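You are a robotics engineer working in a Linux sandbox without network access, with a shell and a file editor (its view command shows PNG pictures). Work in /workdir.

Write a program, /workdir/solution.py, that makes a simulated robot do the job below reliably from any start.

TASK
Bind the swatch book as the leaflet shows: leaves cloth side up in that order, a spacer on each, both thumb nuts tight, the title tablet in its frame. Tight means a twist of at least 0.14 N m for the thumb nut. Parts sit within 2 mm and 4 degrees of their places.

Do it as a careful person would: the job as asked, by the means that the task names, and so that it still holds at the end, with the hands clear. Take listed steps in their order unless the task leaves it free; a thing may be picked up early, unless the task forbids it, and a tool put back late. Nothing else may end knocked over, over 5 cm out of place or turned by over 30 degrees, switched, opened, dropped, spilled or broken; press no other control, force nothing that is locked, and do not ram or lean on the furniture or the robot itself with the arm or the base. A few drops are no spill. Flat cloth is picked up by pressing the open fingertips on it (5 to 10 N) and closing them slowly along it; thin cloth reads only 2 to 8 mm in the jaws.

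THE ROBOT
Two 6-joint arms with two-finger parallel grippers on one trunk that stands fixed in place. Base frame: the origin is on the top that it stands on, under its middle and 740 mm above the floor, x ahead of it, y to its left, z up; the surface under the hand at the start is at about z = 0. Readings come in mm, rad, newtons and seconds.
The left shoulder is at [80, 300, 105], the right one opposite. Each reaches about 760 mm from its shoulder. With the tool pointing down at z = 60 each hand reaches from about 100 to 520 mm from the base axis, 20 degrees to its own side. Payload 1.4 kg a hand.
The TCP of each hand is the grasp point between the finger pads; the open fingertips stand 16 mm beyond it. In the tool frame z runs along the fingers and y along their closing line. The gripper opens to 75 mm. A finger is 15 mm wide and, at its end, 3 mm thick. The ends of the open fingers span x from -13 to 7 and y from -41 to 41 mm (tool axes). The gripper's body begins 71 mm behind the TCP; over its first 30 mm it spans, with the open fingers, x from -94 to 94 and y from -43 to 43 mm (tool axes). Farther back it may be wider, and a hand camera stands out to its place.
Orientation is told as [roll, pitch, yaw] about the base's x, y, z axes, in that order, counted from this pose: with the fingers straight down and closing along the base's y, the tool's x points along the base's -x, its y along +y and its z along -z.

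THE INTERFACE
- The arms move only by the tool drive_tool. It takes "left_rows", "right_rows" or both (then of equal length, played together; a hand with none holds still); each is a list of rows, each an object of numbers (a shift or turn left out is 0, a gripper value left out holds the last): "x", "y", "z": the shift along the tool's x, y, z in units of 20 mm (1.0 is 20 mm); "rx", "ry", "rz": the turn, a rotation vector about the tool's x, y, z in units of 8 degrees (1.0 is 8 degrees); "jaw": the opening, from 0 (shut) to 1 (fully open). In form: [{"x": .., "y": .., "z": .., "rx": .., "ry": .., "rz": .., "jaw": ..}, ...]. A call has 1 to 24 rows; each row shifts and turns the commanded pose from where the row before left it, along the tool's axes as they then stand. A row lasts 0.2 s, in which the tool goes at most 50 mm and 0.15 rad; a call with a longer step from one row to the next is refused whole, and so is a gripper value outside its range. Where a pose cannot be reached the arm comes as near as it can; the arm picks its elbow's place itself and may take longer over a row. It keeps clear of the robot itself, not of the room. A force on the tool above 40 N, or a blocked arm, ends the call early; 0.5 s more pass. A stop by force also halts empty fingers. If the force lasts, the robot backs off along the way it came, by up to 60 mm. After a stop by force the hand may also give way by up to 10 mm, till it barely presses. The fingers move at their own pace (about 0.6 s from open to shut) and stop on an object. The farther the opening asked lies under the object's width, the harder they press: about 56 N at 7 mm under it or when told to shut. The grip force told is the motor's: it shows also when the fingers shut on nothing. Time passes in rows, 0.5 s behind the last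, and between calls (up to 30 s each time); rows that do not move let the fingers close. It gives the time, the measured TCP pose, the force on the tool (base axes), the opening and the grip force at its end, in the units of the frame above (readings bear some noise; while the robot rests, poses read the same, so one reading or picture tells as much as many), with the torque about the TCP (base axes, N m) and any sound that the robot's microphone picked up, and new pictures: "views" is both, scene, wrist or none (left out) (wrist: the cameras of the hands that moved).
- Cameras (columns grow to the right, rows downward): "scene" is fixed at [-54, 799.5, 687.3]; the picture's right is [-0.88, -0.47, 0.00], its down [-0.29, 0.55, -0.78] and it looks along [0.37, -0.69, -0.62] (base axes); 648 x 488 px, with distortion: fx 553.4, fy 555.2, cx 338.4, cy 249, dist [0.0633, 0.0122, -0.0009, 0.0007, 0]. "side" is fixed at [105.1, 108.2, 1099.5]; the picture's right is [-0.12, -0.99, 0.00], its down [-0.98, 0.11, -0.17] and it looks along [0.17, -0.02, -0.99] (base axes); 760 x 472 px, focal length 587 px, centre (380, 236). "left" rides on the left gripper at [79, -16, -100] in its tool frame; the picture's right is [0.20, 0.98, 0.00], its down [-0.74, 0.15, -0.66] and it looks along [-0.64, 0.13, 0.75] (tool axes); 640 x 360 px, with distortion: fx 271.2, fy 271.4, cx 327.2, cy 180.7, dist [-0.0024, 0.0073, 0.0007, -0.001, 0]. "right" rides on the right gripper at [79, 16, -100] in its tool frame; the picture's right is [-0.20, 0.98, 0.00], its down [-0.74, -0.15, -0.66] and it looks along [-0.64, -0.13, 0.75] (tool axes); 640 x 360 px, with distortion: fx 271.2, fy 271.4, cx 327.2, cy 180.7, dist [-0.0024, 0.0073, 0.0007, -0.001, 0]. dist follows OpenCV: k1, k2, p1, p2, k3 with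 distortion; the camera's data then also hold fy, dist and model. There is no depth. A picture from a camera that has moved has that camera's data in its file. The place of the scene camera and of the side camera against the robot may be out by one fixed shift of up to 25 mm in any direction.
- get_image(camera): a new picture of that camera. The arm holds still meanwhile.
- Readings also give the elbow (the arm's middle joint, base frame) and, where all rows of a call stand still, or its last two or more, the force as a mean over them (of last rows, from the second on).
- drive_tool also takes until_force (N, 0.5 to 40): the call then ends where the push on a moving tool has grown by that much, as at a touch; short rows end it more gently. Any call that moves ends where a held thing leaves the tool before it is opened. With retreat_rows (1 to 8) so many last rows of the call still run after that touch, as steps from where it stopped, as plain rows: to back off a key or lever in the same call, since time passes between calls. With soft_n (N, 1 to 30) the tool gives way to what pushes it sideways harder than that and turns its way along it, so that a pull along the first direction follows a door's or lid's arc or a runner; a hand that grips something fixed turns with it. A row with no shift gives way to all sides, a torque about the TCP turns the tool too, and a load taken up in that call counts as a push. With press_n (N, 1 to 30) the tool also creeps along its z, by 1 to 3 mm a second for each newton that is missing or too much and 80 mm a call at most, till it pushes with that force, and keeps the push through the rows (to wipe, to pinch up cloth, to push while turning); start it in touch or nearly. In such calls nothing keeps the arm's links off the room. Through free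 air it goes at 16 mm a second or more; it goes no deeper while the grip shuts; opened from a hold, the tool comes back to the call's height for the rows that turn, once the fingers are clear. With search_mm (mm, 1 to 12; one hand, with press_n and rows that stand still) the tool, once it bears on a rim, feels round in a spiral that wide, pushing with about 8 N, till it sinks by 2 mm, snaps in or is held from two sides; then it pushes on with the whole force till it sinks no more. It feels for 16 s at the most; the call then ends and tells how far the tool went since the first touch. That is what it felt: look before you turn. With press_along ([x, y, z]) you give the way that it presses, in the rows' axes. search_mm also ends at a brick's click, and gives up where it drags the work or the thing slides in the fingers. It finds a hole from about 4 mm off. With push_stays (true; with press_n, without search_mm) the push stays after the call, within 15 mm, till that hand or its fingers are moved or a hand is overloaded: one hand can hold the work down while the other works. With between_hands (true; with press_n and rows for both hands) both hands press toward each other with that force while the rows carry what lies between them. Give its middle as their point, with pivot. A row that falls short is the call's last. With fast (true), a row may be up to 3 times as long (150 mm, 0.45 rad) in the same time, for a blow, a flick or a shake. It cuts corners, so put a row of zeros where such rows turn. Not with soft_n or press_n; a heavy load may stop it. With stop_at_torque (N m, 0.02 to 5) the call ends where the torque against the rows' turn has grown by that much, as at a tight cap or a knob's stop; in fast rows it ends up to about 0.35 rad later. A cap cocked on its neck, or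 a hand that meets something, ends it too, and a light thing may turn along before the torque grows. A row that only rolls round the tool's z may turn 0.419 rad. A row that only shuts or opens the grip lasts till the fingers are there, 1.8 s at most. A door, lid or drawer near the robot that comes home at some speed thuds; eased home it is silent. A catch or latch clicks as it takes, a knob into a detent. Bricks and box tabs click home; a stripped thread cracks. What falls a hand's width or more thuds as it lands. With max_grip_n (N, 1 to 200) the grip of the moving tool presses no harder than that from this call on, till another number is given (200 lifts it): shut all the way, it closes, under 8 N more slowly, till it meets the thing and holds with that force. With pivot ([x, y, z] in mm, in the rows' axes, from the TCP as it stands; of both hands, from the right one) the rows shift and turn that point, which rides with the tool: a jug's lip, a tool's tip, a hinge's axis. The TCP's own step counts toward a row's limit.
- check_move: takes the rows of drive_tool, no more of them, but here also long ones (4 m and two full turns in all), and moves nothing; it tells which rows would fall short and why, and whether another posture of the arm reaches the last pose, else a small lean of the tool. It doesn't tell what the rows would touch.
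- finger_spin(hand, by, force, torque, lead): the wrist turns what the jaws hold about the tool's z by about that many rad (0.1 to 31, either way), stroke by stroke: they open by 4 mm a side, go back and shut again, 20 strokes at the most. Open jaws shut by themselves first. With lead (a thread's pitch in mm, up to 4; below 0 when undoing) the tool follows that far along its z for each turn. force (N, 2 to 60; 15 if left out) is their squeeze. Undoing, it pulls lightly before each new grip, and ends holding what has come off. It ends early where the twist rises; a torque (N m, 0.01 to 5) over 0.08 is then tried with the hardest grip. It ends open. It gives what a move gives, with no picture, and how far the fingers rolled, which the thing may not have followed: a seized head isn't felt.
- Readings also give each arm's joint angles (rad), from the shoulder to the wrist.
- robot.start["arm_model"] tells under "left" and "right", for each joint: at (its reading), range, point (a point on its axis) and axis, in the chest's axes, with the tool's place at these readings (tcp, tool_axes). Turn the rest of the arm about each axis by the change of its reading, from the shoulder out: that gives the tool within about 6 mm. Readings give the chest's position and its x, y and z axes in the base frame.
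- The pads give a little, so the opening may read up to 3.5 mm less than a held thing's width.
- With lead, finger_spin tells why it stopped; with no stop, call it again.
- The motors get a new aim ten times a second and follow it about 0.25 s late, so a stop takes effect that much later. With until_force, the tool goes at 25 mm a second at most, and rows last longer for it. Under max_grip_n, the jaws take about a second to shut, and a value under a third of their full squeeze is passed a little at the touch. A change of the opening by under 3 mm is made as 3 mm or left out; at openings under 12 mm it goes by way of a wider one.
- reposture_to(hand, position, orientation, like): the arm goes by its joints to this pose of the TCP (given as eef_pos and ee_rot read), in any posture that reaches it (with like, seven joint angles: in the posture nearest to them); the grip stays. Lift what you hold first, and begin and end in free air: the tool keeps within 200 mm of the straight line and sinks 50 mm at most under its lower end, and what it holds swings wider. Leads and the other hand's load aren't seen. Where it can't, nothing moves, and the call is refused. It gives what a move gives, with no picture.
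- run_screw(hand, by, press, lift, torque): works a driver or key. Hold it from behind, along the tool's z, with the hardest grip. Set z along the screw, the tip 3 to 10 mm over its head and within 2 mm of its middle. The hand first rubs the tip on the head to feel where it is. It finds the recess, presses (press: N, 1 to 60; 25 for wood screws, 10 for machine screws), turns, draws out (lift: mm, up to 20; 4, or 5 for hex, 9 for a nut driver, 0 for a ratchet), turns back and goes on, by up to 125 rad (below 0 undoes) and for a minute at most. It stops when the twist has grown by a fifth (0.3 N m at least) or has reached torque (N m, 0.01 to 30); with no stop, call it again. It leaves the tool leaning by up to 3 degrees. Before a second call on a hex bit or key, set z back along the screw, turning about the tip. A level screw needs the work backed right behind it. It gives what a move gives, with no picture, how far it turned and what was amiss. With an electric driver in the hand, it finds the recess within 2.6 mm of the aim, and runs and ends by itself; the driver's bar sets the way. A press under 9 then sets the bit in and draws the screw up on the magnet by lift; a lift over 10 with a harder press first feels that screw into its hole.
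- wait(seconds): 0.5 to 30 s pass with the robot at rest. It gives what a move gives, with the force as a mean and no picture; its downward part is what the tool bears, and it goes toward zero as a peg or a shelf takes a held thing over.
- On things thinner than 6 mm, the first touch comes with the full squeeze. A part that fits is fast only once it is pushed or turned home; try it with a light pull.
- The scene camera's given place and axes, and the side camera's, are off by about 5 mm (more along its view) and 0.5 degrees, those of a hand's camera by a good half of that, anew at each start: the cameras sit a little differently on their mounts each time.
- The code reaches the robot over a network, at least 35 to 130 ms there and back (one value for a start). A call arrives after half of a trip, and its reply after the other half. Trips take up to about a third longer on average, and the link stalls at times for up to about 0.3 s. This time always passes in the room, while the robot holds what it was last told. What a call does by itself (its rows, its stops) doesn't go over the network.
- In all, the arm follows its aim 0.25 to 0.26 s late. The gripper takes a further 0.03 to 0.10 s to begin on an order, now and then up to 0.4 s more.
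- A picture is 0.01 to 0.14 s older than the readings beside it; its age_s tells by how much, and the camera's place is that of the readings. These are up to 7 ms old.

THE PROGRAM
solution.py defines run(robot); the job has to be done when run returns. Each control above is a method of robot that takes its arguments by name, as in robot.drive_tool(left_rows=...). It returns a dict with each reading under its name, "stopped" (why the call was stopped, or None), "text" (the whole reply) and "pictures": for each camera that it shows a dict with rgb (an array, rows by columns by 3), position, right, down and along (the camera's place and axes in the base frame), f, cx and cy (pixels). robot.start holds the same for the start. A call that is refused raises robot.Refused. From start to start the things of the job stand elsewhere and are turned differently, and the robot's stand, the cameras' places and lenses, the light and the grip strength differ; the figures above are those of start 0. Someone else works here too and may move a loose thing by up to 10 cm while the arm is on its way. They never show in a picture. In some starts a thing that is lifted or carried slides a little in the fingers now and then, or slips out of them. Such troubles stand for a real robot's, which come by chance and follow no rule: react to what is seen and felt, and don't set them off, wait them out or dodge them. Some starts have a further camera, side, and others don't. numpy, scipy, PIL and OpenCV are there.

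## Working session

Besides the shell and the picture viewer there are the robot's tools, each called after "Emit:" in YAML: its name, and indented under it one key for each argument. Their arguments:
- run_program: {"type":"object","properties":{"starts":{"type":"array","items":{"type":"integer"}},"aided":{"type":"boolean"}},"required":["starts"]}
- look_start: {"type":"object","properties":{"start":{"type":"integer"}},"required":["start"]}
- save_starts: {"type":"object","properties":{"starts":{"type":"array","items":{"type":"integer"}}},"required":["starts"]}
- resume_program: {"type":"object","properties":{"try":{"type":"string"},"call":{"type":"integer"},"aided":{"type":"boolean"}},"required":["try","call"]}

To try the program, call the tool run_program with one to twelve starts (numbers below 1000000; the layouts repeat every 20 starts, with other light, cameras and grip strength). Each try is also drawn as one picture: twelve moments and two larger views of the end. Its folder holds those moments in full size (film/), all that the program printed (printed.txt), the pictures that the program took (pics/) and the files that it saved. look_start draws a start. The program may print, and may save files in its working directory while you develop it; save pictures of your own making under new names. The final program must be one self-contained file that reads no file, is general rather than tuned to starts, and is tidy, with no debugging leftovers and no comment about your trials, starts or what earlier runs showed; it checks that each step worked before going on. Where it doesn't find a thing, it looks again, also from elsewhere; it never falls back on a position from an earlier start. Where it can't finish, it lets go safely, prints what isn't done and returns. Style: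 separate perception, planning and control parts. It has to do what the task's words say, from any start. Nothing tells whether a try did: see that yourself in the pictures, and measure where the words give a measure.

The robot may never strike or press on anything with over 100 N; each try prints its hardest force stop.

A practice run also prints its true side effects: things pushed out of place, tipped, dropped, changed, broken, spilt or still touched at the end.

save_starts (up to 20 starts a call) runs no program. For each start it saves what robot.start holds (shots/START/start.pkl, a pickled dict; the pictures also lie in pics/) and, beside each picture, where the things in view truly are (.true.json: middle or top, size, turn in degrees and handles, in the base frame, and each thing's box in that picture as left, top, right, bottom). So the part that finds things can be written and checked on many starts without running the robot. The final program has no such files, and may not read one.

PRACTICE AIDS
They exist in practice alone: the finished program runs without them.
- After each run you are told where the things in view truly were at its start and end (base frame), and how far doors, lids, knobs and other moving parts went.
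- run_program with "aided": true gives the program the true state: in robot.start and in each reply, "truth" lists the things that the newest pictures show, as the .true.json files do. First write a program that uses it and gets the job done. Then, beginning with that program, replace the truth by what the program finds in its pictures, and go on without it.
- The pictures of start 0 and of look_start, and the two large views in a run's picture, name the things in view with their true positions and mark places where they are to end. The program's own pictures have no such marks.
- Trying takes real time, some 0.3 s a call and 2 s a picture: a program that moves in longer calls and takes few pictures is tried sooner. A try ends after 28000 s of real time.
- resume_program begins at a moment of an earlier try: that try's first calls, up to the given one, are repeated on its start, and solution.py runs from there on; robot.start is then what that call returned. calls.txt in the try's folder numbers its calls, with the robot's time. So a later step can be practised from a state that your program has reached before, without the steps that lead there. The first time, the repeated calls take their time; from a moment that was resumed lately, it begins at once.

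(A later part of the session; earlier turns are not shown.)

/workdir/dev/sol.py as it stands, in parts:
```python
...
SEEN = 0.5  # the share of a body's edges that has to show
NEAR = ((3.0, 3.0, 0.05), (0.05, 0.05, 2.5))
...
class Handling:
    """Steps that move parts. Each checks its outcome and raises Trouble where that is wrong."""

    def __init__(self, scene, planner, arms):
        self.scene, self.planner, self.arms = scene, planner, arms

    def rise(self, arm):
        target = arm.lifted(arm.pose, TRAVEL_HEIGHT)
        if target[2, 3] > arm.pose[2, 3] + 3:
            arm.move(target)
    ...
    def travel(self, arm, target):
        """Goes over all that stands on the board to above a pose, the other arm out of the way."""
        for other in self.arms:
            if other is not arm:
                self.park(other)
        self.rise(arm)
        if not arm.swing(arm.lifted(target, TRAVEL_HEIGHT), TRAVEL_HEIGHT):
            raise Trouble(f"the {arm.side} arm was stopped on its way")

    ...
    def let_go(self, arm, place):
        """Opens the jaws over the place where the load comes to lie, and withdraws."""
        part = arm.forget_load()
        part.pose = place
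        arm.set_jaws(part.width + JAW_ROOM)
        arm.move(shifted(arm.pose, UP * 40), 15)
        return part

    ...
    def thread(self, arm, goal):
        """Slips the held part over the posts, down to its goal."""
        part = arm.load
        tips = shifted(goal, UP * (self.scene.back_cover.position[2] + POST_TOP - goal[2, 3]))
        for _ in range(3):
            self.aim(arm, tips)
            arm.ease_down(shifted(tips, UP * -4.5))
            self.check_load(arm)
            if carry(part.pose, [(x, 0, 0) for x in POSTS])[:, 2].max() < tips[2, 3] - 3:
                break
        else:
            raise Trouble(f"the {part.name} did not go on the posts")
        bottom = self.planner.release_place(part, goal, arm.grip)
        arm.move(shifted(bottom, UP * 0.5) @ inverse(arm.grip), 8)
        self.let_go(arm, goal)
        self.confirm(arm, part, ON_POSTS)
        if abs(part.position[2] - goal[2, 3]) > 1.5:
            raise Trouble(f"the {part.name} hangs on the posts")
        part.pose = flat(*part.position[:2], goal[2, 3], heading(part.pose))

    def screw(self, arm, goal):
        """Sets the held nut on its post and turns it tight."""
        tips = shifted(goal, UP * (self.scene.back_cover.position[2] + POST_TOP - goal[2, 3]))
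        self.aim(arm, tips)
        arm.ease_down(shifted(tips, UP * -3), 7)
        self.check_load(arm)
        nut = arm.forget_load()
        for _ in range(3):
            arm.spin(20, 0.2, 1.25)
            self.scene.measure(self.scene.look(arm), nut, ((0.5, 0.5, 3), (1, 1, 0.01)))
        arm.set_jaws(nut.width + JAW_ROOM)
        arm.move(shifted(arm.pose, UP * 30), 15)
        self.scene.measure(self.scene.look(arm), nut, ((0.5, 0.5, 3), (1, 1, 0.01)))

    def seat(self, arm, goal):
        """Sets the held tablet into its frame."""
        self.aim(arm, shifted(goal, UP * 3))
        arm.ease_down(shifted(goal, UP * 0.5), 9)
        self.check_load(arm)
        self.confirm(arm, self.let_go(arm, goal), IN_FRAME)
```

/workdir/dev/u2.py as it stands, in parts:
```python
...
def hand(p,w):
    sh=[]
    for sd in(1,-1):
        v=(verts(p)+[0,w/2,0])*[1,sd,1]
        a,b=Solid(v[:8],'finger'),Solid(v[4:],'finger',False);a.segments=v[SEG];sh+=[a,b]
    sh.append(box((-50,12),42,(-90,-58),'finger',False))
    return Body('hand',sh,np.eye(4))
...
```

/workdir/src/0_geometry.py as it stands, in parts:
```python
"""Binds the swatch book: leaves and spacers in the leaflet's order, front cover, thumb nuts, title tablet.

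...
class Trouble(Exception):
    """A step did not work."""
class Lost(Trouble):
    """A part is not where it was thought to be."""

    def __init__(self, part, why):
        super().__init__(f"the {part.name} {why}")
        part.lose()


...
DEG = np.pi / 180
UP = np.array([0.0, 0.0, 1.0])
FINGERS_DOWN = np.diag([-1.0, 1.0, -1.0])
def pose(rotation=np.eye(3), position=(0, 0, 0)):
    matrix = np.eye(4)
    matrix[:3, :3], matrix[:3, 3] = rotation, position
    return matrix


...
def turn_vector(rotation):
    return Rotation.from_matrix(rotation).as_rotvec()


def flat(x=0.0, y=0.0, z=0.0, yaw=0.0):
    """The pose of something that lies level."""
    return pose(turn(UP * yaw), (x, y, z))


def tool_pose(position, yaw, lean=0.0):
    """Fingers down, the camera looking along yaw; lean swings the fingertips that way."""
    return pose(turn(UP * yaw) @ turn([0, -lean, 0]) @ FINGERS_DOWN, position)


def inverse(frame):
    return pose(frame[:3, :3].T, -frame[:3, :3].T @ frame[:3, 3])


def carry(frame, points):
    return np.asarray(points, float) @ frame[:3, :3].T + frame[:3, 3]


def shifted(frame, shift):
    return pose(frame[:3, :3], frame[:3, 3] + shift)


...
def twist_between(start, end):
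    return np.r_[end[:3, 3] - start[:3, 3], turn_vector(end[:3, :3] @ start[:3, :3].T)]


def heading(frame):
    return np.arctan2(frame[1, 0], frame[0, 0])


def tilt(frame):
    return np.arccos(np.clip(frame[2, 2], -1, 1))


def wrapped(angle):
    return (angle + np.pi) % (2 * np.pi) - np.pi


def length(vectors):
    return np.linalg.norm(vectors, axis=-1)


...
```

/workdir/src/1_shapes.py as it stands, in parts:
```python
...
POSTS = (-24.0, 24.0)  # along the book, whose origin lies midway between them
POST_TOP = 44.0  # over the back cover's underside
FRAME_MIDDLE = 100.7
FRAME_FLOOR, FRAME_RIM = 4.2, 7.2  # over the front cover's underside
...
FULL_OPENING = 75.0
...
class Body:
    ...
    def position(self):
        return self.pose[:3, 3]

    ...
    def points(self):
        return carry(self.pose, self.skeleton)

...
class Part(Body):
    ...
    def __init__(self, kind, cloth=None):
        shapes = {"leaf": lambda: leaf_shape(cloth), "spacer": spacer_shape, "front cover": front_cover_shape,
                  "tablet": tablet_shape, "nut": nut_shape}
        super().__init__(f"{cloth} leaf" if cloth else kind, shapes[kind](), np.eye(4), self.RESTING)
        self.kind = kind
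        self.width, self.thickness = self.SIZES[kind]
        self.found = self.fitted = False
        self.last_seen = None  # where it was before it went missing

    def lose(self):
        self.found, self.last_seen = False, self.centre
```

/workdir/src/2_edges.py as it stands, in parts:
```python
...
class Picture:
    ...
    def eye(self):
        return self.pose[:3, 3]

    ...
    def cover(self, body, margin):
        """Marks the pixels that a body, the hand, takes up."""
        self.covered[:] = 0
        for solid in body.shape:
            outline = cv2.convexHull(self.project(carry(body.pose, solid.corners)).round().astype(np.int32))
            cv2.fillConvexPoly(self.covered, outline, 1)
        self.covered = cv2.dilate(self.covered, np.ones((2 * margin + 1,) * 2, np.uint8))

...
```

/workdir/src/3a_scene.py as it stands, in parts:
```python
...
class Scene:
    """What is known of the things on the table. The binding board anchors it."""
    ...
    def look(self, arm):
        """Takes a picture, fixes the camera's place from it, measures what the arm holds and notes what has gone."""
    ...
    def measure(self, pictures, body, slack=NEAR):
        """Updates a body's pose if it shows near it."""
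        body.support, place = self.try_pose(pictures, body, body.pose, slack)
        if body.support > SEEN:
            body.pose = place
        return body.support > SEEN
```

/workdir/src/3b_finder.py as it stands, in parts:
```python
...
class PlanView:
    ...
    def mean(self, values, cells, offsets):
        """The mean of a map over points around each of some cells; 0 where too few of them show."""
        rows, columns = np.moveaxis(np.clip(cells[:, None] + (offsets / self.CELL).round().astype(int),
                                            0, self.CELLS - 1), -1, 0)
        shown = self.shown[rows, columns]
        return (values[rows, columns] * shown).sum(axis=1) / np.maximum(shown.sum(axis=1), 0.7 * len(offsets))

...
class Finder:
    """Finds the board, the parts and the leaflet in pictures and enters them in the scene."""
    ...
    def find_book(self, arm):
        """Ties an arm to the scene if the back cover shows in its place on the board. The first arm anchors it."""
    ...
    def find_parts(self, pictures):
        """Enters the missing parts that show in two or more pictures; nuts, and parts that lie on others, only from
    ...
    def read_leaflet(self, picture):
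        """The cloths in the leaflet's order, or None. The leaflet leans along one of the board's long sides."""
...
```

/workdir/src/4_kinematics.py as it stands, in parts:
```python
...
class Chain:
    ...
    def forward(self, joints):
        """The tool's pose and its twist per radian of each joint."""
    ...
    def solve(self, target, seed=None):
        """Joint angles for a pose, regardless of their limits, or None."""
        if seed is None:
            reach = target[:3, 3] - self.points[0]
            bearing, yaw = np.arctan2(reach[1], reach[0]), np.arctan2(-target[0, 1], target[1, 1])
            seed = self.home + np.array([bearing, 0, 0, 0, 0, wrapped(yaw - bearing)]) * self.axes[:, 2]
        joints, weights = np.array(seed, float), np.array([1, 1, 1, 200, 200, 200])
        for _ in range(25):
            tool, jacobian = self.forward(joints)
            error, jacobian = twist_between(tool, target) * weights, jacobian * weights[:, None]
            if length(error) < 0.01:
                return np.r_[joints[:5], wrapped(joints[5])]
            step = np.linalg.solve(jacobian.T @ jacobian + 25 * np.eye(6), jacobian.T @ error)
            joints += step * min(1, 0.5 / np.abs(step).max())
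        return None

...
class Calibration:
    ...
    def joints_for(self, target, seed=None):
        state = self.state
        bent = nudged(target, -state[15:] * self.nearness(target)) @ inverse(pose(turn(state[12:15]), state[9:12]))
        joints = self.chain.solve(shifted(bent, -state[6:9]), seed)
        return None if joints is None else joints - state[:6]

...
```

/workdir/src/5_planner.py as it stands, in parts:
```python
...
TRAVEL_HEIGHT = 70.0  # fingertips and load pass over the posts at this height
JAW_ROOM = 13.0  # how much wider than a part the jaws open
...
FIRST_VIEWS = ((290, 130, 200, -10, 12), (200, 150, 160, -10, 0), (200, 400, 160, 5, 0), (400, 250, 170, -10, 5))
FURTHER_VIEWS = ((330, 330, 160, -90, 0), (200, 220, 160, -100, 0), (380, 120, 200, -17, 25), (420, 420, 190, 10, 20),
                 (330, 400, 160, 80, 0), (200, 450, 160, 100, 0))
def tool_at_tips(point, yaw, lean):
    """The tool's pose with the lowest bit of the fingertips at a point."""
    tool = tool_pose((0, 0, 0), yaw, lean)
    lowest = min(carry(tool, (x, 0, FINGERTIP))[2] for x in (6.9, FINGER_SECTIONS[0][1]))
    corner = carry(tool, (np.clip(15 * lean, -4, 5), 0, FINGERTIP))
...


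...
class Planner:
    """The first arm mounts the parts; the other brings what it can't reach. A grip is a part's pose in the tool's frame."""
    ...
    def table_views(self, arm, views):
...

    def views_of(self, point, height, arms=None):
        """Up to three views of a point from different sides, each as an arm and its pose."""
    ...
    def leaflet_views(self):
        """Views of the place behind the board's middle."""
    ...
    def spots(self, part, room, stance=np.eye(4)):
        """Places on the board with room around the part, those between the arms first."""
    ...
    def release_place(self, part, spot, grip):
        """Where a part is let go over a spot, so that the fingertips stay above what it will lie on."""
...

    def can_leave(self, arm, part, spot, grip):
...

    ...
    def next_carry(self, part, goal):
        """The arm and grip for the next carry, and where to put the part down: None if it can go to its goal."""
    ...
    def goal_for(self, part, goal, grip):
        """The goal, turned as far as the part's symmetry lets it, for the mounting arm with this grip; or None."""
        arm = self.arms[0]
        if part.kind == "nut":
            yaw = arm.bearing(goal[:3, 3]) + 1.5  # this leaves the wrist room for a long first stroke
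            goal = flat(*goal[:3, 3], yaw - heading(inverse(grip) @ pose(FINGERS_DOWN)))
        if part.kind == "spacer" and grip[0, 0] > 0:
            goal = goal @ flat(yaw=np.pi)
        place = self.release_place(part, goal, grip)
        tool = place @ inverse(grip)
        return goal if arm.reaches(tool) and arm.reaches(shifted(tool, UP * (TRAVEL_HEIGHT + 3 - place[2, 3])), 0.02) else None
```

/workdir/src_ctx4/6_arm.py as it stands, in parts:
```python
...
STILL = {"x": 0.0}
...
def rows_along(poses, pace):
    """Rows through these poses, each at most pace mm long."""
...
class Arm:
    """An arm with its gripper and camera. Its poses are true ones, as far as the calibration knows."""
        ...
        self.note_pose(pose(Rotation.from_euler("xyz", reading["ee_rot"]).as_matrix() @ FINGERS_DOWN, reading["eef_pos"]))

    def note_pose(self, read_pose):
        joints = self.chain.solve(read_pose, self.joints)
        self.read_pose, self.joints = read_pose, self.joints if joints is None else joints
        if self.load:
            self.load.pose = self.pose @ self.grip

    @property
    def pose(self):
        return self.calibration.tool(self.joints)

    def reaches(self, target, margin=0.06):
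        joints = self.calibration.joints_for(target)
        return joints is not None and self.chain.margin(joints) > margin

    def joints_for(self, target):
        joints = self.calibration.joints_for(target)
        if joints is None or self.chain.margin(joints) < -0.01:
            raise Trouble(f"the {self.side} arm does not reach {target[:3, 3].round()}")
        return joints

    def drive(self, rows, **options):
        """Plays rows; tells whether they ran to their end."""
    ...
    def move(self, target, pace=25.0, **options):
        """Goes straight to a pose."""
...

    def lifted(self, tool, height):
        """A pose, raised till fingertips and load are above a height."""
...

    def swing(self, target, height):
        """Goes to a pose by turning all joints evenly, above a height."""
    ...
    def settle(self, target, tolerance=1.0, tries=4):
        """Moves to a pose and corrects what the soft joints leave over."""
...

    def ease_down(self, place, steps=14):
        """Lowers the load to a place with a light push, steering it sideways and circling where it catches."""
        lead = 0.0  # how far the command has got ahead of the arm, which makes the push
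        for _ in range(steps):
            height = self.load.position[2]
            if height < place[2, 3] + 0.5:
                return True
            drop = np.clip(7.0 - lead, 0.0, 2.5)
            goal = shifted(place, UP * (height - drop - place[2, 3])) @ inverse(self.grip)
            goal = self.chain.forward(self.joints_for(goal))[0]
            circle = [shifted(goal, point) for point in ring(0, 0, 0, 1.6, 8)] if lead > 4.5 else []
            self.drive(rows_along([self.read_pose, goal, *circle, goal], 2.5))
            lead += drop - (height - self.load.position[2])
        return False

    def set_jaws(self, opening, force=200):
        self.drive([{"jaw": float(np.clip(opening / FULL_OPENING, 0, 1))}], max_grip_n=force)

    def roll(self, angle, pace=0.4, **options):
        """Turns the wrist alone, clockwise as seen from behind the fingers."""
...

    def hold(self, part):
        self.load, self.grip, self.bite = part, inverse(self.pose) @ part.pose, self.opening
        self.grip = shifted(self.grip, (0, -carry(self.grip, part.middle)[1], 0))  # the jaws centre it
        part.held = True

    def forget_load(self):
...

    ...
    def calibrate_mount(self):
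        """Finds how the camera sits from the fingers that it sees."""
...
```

```bash
cd /workdir && python - <<'E'
p='src/5_planner.py';s=open(p).read()
s=s.replace('''            yaw = arm.bearing(goal[:3, 3]) + 1.5  # this leaves the wrist room for a long first stroke
            goal = flat(*goal[:3, 3], yaw - heading(inverse(grip) @ pose(FINGERS_DOWN)))
''','''            goal = flat(*goal[:3, 3], arm.bearing(goal[:3, 3]) - tool_yaw(inverse(grip)))
''')
open(p,'w').write(s)
p='src/0_geometry.py';s=open(p).read()
s=s.replace('''def tilt(frame):''','''def tool_yaw(tool):
    return np.arctan2(-tool[0, 1], tool[1, 1])


def tilt(frame):''')
open(p,'w').write(s)
p='src/4_kinematics.py';s=open(p).read()
s=s.replace('''            bearing, yaw = np.arctan2(reach[1], reach[0]), np.arctan2(-target[0, 1], target[1, 1])
            seed = self.home + np.array([bearing, 0, 0, 0, 0, wrapped(yaw - bearing)])''','''            bearing = np.arctan2(reach[1], reach[0])
            seed = self.home + np.array([bearing, 0, 0, 0, 0, wrapped(tool_yaw(target) - bearing)])''')
open(p,'w').write(s)
p='src/6_arm.py';s=open(p).read()
a=s.index('    def ease_down');b=s.index('    def set_jaws')
s=s[:a]+'''    def home_in(self, target, tolerance=0.35, tries=6):
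        """Comes to rest right on a pose. Each try comes in from above in the same way, so that the joints' friction
        leaves the same error each time."""
        joints = self.joints_for(target)
        lift = self.joints_for(shifted(target, UP * 5)) - joints
        goal, above = (self.chain.forward(angles)[0] for angles in (joints, joints + lift + np.copysign(0.007, lift)))
        for _ in range(tries):
            self.drive(rows_along([self.read_pose, above, goal], 4) + [STILL])
            error = twist_between(self.pose, target)
            if max(length(error[:2]), abs(error[2]) / 3, length(error[3:]) / DEG / 1.2) < tolerance:
                break

    def shift(self, vector, pace=15.0):
        """Shifts the command, whether or not the hand can follow."""
        return self.move(shifted(self.pose, vector), pace)

'''+s[b:]
s=s.replace('''    def reaches(self''','''    @property
    def foot(self):
        return self.chain.points[0] + self.calibration.state[6:9]

    def bearing(self, point):
        return np.arctan2(*(point - self.foot)[1::-1])

    def reaches(self''')
s=s.replace('''    def hold(self''','''    def twist(self):
        """The steady torque against a clockwise turn of fingers that point down, the wrist's friction included."""
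        self.drive([STILL] * 6)
        readings = [self.reply[self.side + "_ft_torque"][2]]
        for _ in range(2):
            self.drive([STILL] * 3)
            readings.append(self.reply[self.side + "_ft_torque"][2])
        return np.mean(readings)

    def hold(self''')
open(p,'w').write(s)
E
cat > src/7_handling.py <<'E'


# ======================================================================================================
# Control: handling the parts
# ======================================================================================================

GRIP_FORCE, SPIN_FORCE = 35, 22
TIGHT = 0.19  # N m beyond the twist of a nut that runs free
WRIST_SWING = 1.97
AIMS = ((0, 0), (0.9, 0), (-0.9, 0), (0, 0.8), (0, -0.8), (1.9, 0), (-1.9, 0))  # tried in turn, in the tool's axes

# Slacks
PLAY = ((0.7, 0.7, 0.3), (0.1, 0.1, 0.4))
ON_POSTS = ((0.5, 0.5, 1.5), (1.0, 1.0, 0.7))
IN_FRAME = ((1.5, 1.5, 1.5), (4.0, 2.0, 2.0))


class Handling:
    """Steps that move parts. Each checks its outcome and raises Trouble where that is wrong."""

    def __init__(self, scene, planner, arms):
        self.scene, self.planner, self.arms = scene, planner, arms

    def rise(self, arm):
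        target = arm.lifted(arm.pose, TRAVEL_HEIGHT)
        if target[2, 3] > arm.pose[2, 3] + 3:
            arm.move(target)

    def park(self, arm):
        side = np.sign(arm.foot[1])
        rest = tool_pose((arm.foot[0] + 200, arm.foot[1] + side * 60, 150), side * 0.3)
        if length(arm.pose[:3, 3] - rest[:3, 3]) > 40:
            self.rise(arm)
            arm.swing(rest, TRAVEL_HEIGHT)

    def travel(self, arm, target):
        """Goes over all that stands on the board to above a pose, the other arm out of the way."""
        for other in self.arms:
            if other is not arm:
                self.park(other)
        self.rise(arm)
        if not arm.swing(arm.lifted(target, TRAVEL_HEIGHT), TRAVEL_HEIGHT):
            raise Trouble(f"the {arm.side} arm was stopped on its way")

    def go_to_view(self, arm, tool):
        self.travel(arm, tool)
        if arm.opening < FULL_OPENING - 4:
            arm.set_jaws(FULL_OPENING)

    def view(self, arm, tool):
        self.go_to_view(arm, tool)
        return self.scene.look(arm)

    def confirm(self, arm, part, slack=NEAR, within=4.0):
        """Looks at a part and measures it; it has to be about where it was thought to be."""
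        expected, picture = part.position, self.scene.look(arm)
        if not self.scene.measure([picture], part, slack) or length(part.position - expected) > within:
            raise Lost(part, "is not where it was")
        part.found = True
        return picture

    def check_load(self, arm):
        picture, load = self.scene.look(arm), arm.load
        if load.support > 0.6 and load.slide > 2.5 if load.kind == "nut" else load.support <= SEEN:
            raise Trouble(f"the {load.name} has slid in the fingers")
        return picture

    def pick(self, arm, part, grip):
        def over(height):
            return shifted(part.pose @ inverse(grip), UP * height)

        self.travel(arm, over(40))
        arm.set_jaws(part.width + JAW_ROOM)
        arm.move(over(40))
        self.confirm(arm, part)
        arm.settle(over(14), 1.5)
        self.confirm(arm, part)
        arm.settle(over(14), 1.5)
        arm.move(over(0), 8)
        arm.settle(over(0), 0.6, 2)
        arm.set_jaws(0, GRIP_FORCE)
        if not part.width - 4 < arm.opening < part.width + 2:
            arm.set_jaws(part.width + JAW_ROOM)
            raise Lost(part, "was not between the jaws")
        arm.hold(part)
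        arm.shift(UP * 20, 10)
        self.check_load(arm)

    def let_go(self, arm, place):
        """Opens the jaws over the place where the load comes to lie, and withdraws."""
        part = arm.forget_load()
        part.pose = place
        arm.set_jaws(part.width + JAW_ROOM)
        arm.shift(UP * 40)
        return part

    def put_down(self, arm, spot):
        def over(height):
            return shifted(self.planner.release_place(arm.load, spot, arm.grip), UP * height) @ inverse(arm.grip)

        self.travel(arm, over(20))
        arm.move(over(20))
        self.scene.look(arm)
        arm.move(over(5), 10)
        arm.settle(over(0.5), 1.0, 2)
        part = self.let_go(arm, spot)
        if tilt(spot) > 2 * DEG or part.kind == "nut":  # it may tip or roll
            part.lose()
        else:
            self.confirm(arm, part)

    def insert(self, arm, base, rim, depth, is_in):
        """Sinks the load into an opening of a base, or over its posts. At rim, a pose in the base's frame, it first
        meets them. The arm pushes lightly to depth below that, and tries again a little aside till is_in holds for
        the load's pose counted from the rim."""
        def over(height, aside=(0, 0)):
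            return shifted(base.pose @ rim, UP * height) @ inverse(arm.grip) @ flat(*aside)

        self.travel(arm, over(0))
        self.check_load(arm)
        arm.move(over(9))
        arm.settle(over(4), 1.2, 2)
        self.check_load(arm)
        for aside in AIMS:
            arm.home_in(over(2, aside))
            stroke = arm.load.position[2] - (base.pose @ rim)[2, 3] + depth
            arm.shift(-UP * stroke, 2.5)
            self.check_load(arm)
            if is_in(inverse(base.pose @ rim) @ arm.load.pose):
                return
            arm.shift(UP * (stroke + 1), 5)
        raise Trouble(f"the {arm.load.name} did not go in")

    def thread(self, arm, goal):
        """Slips the held part over the posts, down to its goal."""
        part, base = arm.load, self.scene.back_cover
        rim = inverse(base.pose) @ goal
        self.insert(arm, base, shifted(rim, UP * (POST_TOP - rim[2, 3])), 7,
                    lambda place: carry(place, [(x, 0, 0) for x in POSTS])[:, 2].max() < -3)
        arm.move(shifted(self.planner.release_place(part, goal, arm.grip), UP * 0.5) @ inverse(arm.grip), 8)
        self.let_go(arm, goal)
        picture = self.confirm(arm, part, ON_POSTS)
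        if abs(part.position[2] - goal[2, 3]) > 1.5:
            raise Lost(part, "hangs on the posts")
        part.pose = flat(*part.position[:2], goal[2, 3], heading(part.pose))
        self.scene.measure([picture], base, base.slack)

    def screw(self, arm, goal, cover):
        """Sets the held nut on its post and turns it tight."""
        rim = shifted(goal, UP * (self.scene.back_cover.position[2] + POST_TOP - goal[2, 3]))
        self.insert(arm, cover, inverse(cover.pose) @ rim, 5, lambda place: place[2, 3] < -1.2)
        nut = arm.forget_load()
        nut.pose, nut.fitted = goal, True
        try:
            self.tighten(arm, nut)
        finally:
            arm.set_jaws(nut.width + JAW_ROOM)
            arm.shift(UP * 40)

    def tighten(self, arm, nut):
        """Runs down the nut that the jaws hold, stroke by stroke, and then pulls it tight."""
        idle, turned = [], 0.0
        for _ in range(24):
            start = arm.joints[5]
            ran_free = arm.roll(1.07 * (start + WRIST_SWING), stop_at_torque=0.12)
            turned += start - arm.joints[5]
            if ran_free and len(idle) < 5:
                idle.append(arm.twist())
            if ran_free or arm.joints[5] < -0.7:
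                self.regrip(arm, nut)
            if not ran_free and idle and turned > 6 * np.pi and self.pull_tight(arm, np.median(idle)):
                return
        raise Trouble("a nut does not get tight")

    def regrip(self, arm, nut):
        """Lets go of a nut on its post, turns the wrist back and takes the nut again."""
        arm.set_jaws(nut.width + 8)
        arm.roll(1.07 * (arm.joints[5] - WRIST_SWING))
        arm.settle(tool_at_tips(nut.position + UP * 5, tool_yaw(arm.pose), 0), 1.3, 2)
        arm.set_jaws(0, SPIN_FORCE)
        if arm.opening < nut.width - 4:
            nut.fitted = False
            raise Lost(nut, "has come off its post")

    def pull_tight(self, arm, idle):
        """Turns on in small steps with the hardest grip; tells whether the twist rose far enough."""
        arm.set_jaws(0)
        start, lacking = arm.joints[5], TIGHT
        while lacking > 0 and arm.joints[5] > max(start - 1.2, -WRIST_SWING):
            if not arm.roll(np.clip(lacking, 0.04, 0.12), 0.06):
                break
            lacking = TIGHT - (arm.twist() - idle)
        return lacking <= 0

    def seat(self, arm, goal, cover):
        """Sets the held tablet into its frame."""
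        rim = inverse(cover.pose) @ shifted(goal, UP * (FRAME_RIM - FRAME_FLOOR))
        self.insert(arm, cover, rim, 5, lambda place: place[2, 3] < -1.6 and length(place[:2, 3]) < 1.2)
        arm.shift(UP * 1.5, 2.5)
        tablet = self.let_go(arm, goal)
        if not self.is_seated(arm, tablet, goal, cover):
            raise Lost(tablet, "is not seated in its frame")

    def is_seated(self, arm, tablet, goal, cover):
        goal = inverse(cover.pose) @ goal
        pictures = [self.view(*view) for view in self.planner.views_of(tablet.centre, 100, [arm])]
        self.scene.measure(pictures, cover, PLAY)
        tablet.pose = cover.pose @ goal
        shows = self.scene.measure(pictures, tablet, IN_FRAME)
        error = inverse(cover.pose @ goal) @ tablet.pose
        return shows and length(error[:3, 3]) < 1.6 and length(turn_vector(error[:3, :3])) < 4 * DEG

    def clear(self, arm):
        """After trouble: lays what the arm holds on a free spot, and lifts the hand."""
        self.rise(arm)
        if arm.load:
            part, stance = arm.load, arm.load.pose if arm.load.kind == "nut" else np.eye(4)
            for spot in self.planner.spots(part, 10, pose(stance[:3, :3])):
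                if self.planner.can_leave(arm, part, spot, arm.grip):
                    return self.put_down(arm, spot)
            raise Trouble(f"there is no free spot for the {part.name}")
E
cat > src/8_job.py <<'E'


# ======================================================================================================
# The job
# ======================================================================================================

CARRIES = 10  # for one part, those that fail included


class Job:
    def __init__(self, robot):
        self.arms = [Arm(robot, "left"), Arm(robot, "right")]
        self.scene = Scene()
        self.finder, self.planner = Finder(self.scene), Planner(self.scene, self.arms)
        self.handling = Handling(self.scene, self.planner, self.arms)
        self.failures = (Trouble, robot.Refused)
        self.order = None

    def bind(self):
        self.survey()
        height = self.scene.back_cover.shape[1].corners[:, 2].max()
        for name in [name for cloth in self.order for name in (f"{cloth} leaf", "spacer")] + ["front cover"]:
            top = self.mount(name, self.scene.back_cover, flat(z=height), self.handling.thread)
            height += top.thickness
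        for post in POSTS:
            self.mount("nut", top, flat(post, 0, top.thickness - 0.5), functools.partial(self.handling.screw, cover=top))
        self.mount("tablet", top, flat(FRAME_MIDDLE, 0, FRAME_FLOOR), functools.partial(self.handling.seat, cover=top))

    def survey(self):
        """Finds the board with both arms, reads the leaflet and finds the parts."""
        pictures = []
        for arm in self.arms:
            arm.calibrate_mount()
            for tool in self.planner.table_views(arm, FIRST_VIEWS + FURTHER_VIEWS):
                self.handling.go_to_view(arm, tool)
                if self.finder.find_book(arm):
                    break
            else:
                raise Trouble(f"the {arm.side} hand's camera does not find the back cover")
            pictures += [self.handling.view(arm, tool) for tool in self.planner.table_views(arm, FIRST_VIEWS)]
        for view in self.planner.leaflet_views():
            self.order = self.finder.read_leaflet(self.handling.view(*view))
            if self.order:
                return self.search(lambda: all(part.found for part in self.scene.parts), pictures)
        raise Trouble("the leaflet can't be read")

    def search(self, is_done, pictures=()):
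        """Looks for missing parts till is_done holds or no view is left: first where they were last seen, then
        closely where a picture hints at one, then all over the table."""
        pictures, visited = list(pictures), []
        general = [(arm, tool) for arm in self.arms
                   for tool in self.planner.table_views(arm, FURTHER_VIEWS if pictures else FIRST_VIEWS + FURTHER_VIEWS)]
        for part in self.scene.parts:
            point, part.last_seen = part.last_seen, None
            if point is not None and not part.found:
                height = 90 if part.kind == "nut" else 150
                pictures += [self.handling.view(*view) for view in self.planner.views_of(point * (1, 1, 0), height)]
        while True:
            hints = self.finder.find_parts(pictures)
            if is_done():
                return
            hints = [point for score, _, point in hints if score > (0.25 if general else 0.1)
                     and all(length(point - other) > 30 for other in visited)]
            if hints and len(visited) < 12:
                visited.append(hints[0])
                views = self.planner.views_of(hints[0], 90)
            elif general:
                views = [general.pop(0)]
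            else:
                return
            pictures += [self.handling.view(*view) for view in views]

    def next_part(self, name):
        """The loose part of a name that lies nearest to the mounting arm. Parts that have gone are looked for first."""
        def loose():
            return [part for part in self.scene.parts if part.name == name and part.found and not part.fitted]

        gone = [part for part in self.scene.parts if not part.found and part.last_seen is not None]
        if gone or not loose():
            self.search(lambda: loose() and all(part.found for part in gone))
        if not loose():
            raise NotFound(f"no {name} is to be seen")
        return min(loose(), key=lambda part: length(part.centre - self.arms[0].foot))

    def mount(self, name, base, offset, fit):
        """Brings a part of a name to its place on a base, and has it fitted there."""
        for _ in range(CARRIES):
            try:
                part, goal = self.next_part(name), base.pose @ offset
                if not self.lies_at(part, goal):
                    arm, grip, spot = self.planner.next_carry(part, goal)
                    self.handling.pick(arm, part, grip)
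                    if spot is not None:
                        self.handling.put_down(arm, spot)
                        continue
                    goal = self.planner.goal_for(part, goal, arm.grip)
                    if goal is None:
                        raise Trouble(f"the {name} sits askew in the fingers")
                    fit(arm, goal)
                part.fitted = True
                return part
            except self.failures as failure:
                print(f"Trying again: {failure}.")
                self.clear_hands()
        raise Trouble(f"the {name} could not be fitted")

    def lies_at(self, part, goal):
        """Whether a part has fallen into its place."""
        turns = (0, np.pi) if part.kind == "spacer" else (0,)
        errors = [twist_between(goal @ flat(yaw=yaw), part.pose) for yaw in turns]
        return part.kind != "nut" and any(length(error[:3]) < 1.5 and length(error[3:]) < 3 * DEG for error in errors)

    def clear_hands(self):
        for arm in self.arms:
            try:
                self.handling.clear(arm)
            except self.failures as failure:
                print(f"While clearing the {arm.side} hand: {failure}.")

    def finish(self):
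        self.clear_hands()
        for arm in self.arms:
            self.handling.park(arm)


def run(robot):
    job = Job(robot)
    try:
        job.bind()
    except job.failures as failure:
        loose = [part.name for part in job.scene.parts if not part.fitted]
        print(f"Not done: {failure}. Still to be fitted: {', '.join(loose) or 'nothing'}.")
    job.finish()
E
sed -i 's/raise NotFound(/raise Trouble(/' src/8_job.py; python build.py; cd dev; sed -n 1,400p ../runs/006_start3/printed.txt | head -5; cat n1.py | head -40
```

```text
[{'name': 'thumb nut', 'centre': [467.0, 192.0, 13.0], 'size': [22.0, 22.0, 14.0], 'yaw': -56.0, 'tilt': 0, 'foot_top_z': [6.0, 20.0]}, {'name': 'thumb nut', 'centre': [562.0, -287.0, 7.0], 'size': [22.0, 22.0, 14.0], 'yaw': -133.0, 'tilt': 180, 'foot_top_z': [0.0, 14.0]}]
go [ 520. -287.   70.] [ 0.  -0.4  0. ] | t 1.6 [519.4, -286.9, 73.0] [-0.002, -0.403, 0.0] F [-7.3, 0.3, -0.6] T [0.05, 0.05, -0.03] w 75.0 0.0 q [0.03, 0.534, 0.0, 1.361, 0.843, 1.583, 0.028] None
go [ 560. -287.   45.] [ 0.  -0.5  0. ] | t 2.7 [560.1, -287.2, 43.4] [0.002, -0.499, -0.002] F [9.2, 0.4, 0.0] T [0.05, 0.13, -0.01] w 75.0 0.1 q [0.028, 0.63, 0.0, 1.351, 0.661, 1.583, 0.026] None
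go [ 300 -300  120] [0 0 0] | t 5.4 [302.3, -299.8, 119.6] [-0.002, -0.001, 0.005] F [2.0, -0.1, 1.2] T [0.02, -0.02, 0.03] w 75.0 0.0 q [0.003, 0.051, 0.0, 1.794, 1.293, 1.573, -0.002] None
from util import *
import sol
D=load_run('013_start0')
def residuals(n,shape):
    pic,sc=restore(D[n]);out=[]
    for b in sc.parts:
        if b.kind=='nut' and length(b.position-pic.eye)<260:
            b.shape=shape
            s,p=sc.try_pose(pic,b,b.pose,GRIPPED if b.held else ((1,1,.05),(.05,.05,.01)));b.pose=p
            o=Outline(pic,[b],sc.bodies)
            if len(o.points)<15: continue
            off,f=o.matches(2.0);loc=carry(inverse(b.pose),o.points)
            out.append((s,loc[f],(off*np.sign(np.einsum('ni,ni->n',o.gains@b.pose[:3,:3],loc-[0,0,10])))[f],p,len(o.points)))
    return out
for r,z0,z1 in ((11,6,14),(10.5,6,14),(10.5,5.8,13.6),(10.5,5.5,13.8),(10.3,5.5,13.8),(10.7,5.5,13.8),(10.5,5,13.8)):
    shape=[Cylinder(0,6.5,(0,4.5),'brass'),Cylinder(0,r,(z0,z1),'brass')]
    R=[x for n in list(D)[::3]+[471,473,477] for x in residuals(n,shape)]
    loc=np.vstack([x[1] for x in R]);off=np.concatenate([x[2] for x in R])
    print(r,z0,z1,'sup',np.mean([x[0] for x in R]).round(3),len(R),'top',off[loc[:,2]>13].mean().round(2),'low',off[(loc[:,2]<6.1)&(loc[:,2]>4.9)].mean().round(2),'collar',off[loc[:,2]<4.9].mean().round(2),[(round(x[0],2),x[4]) for x in R[-4:]])
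```

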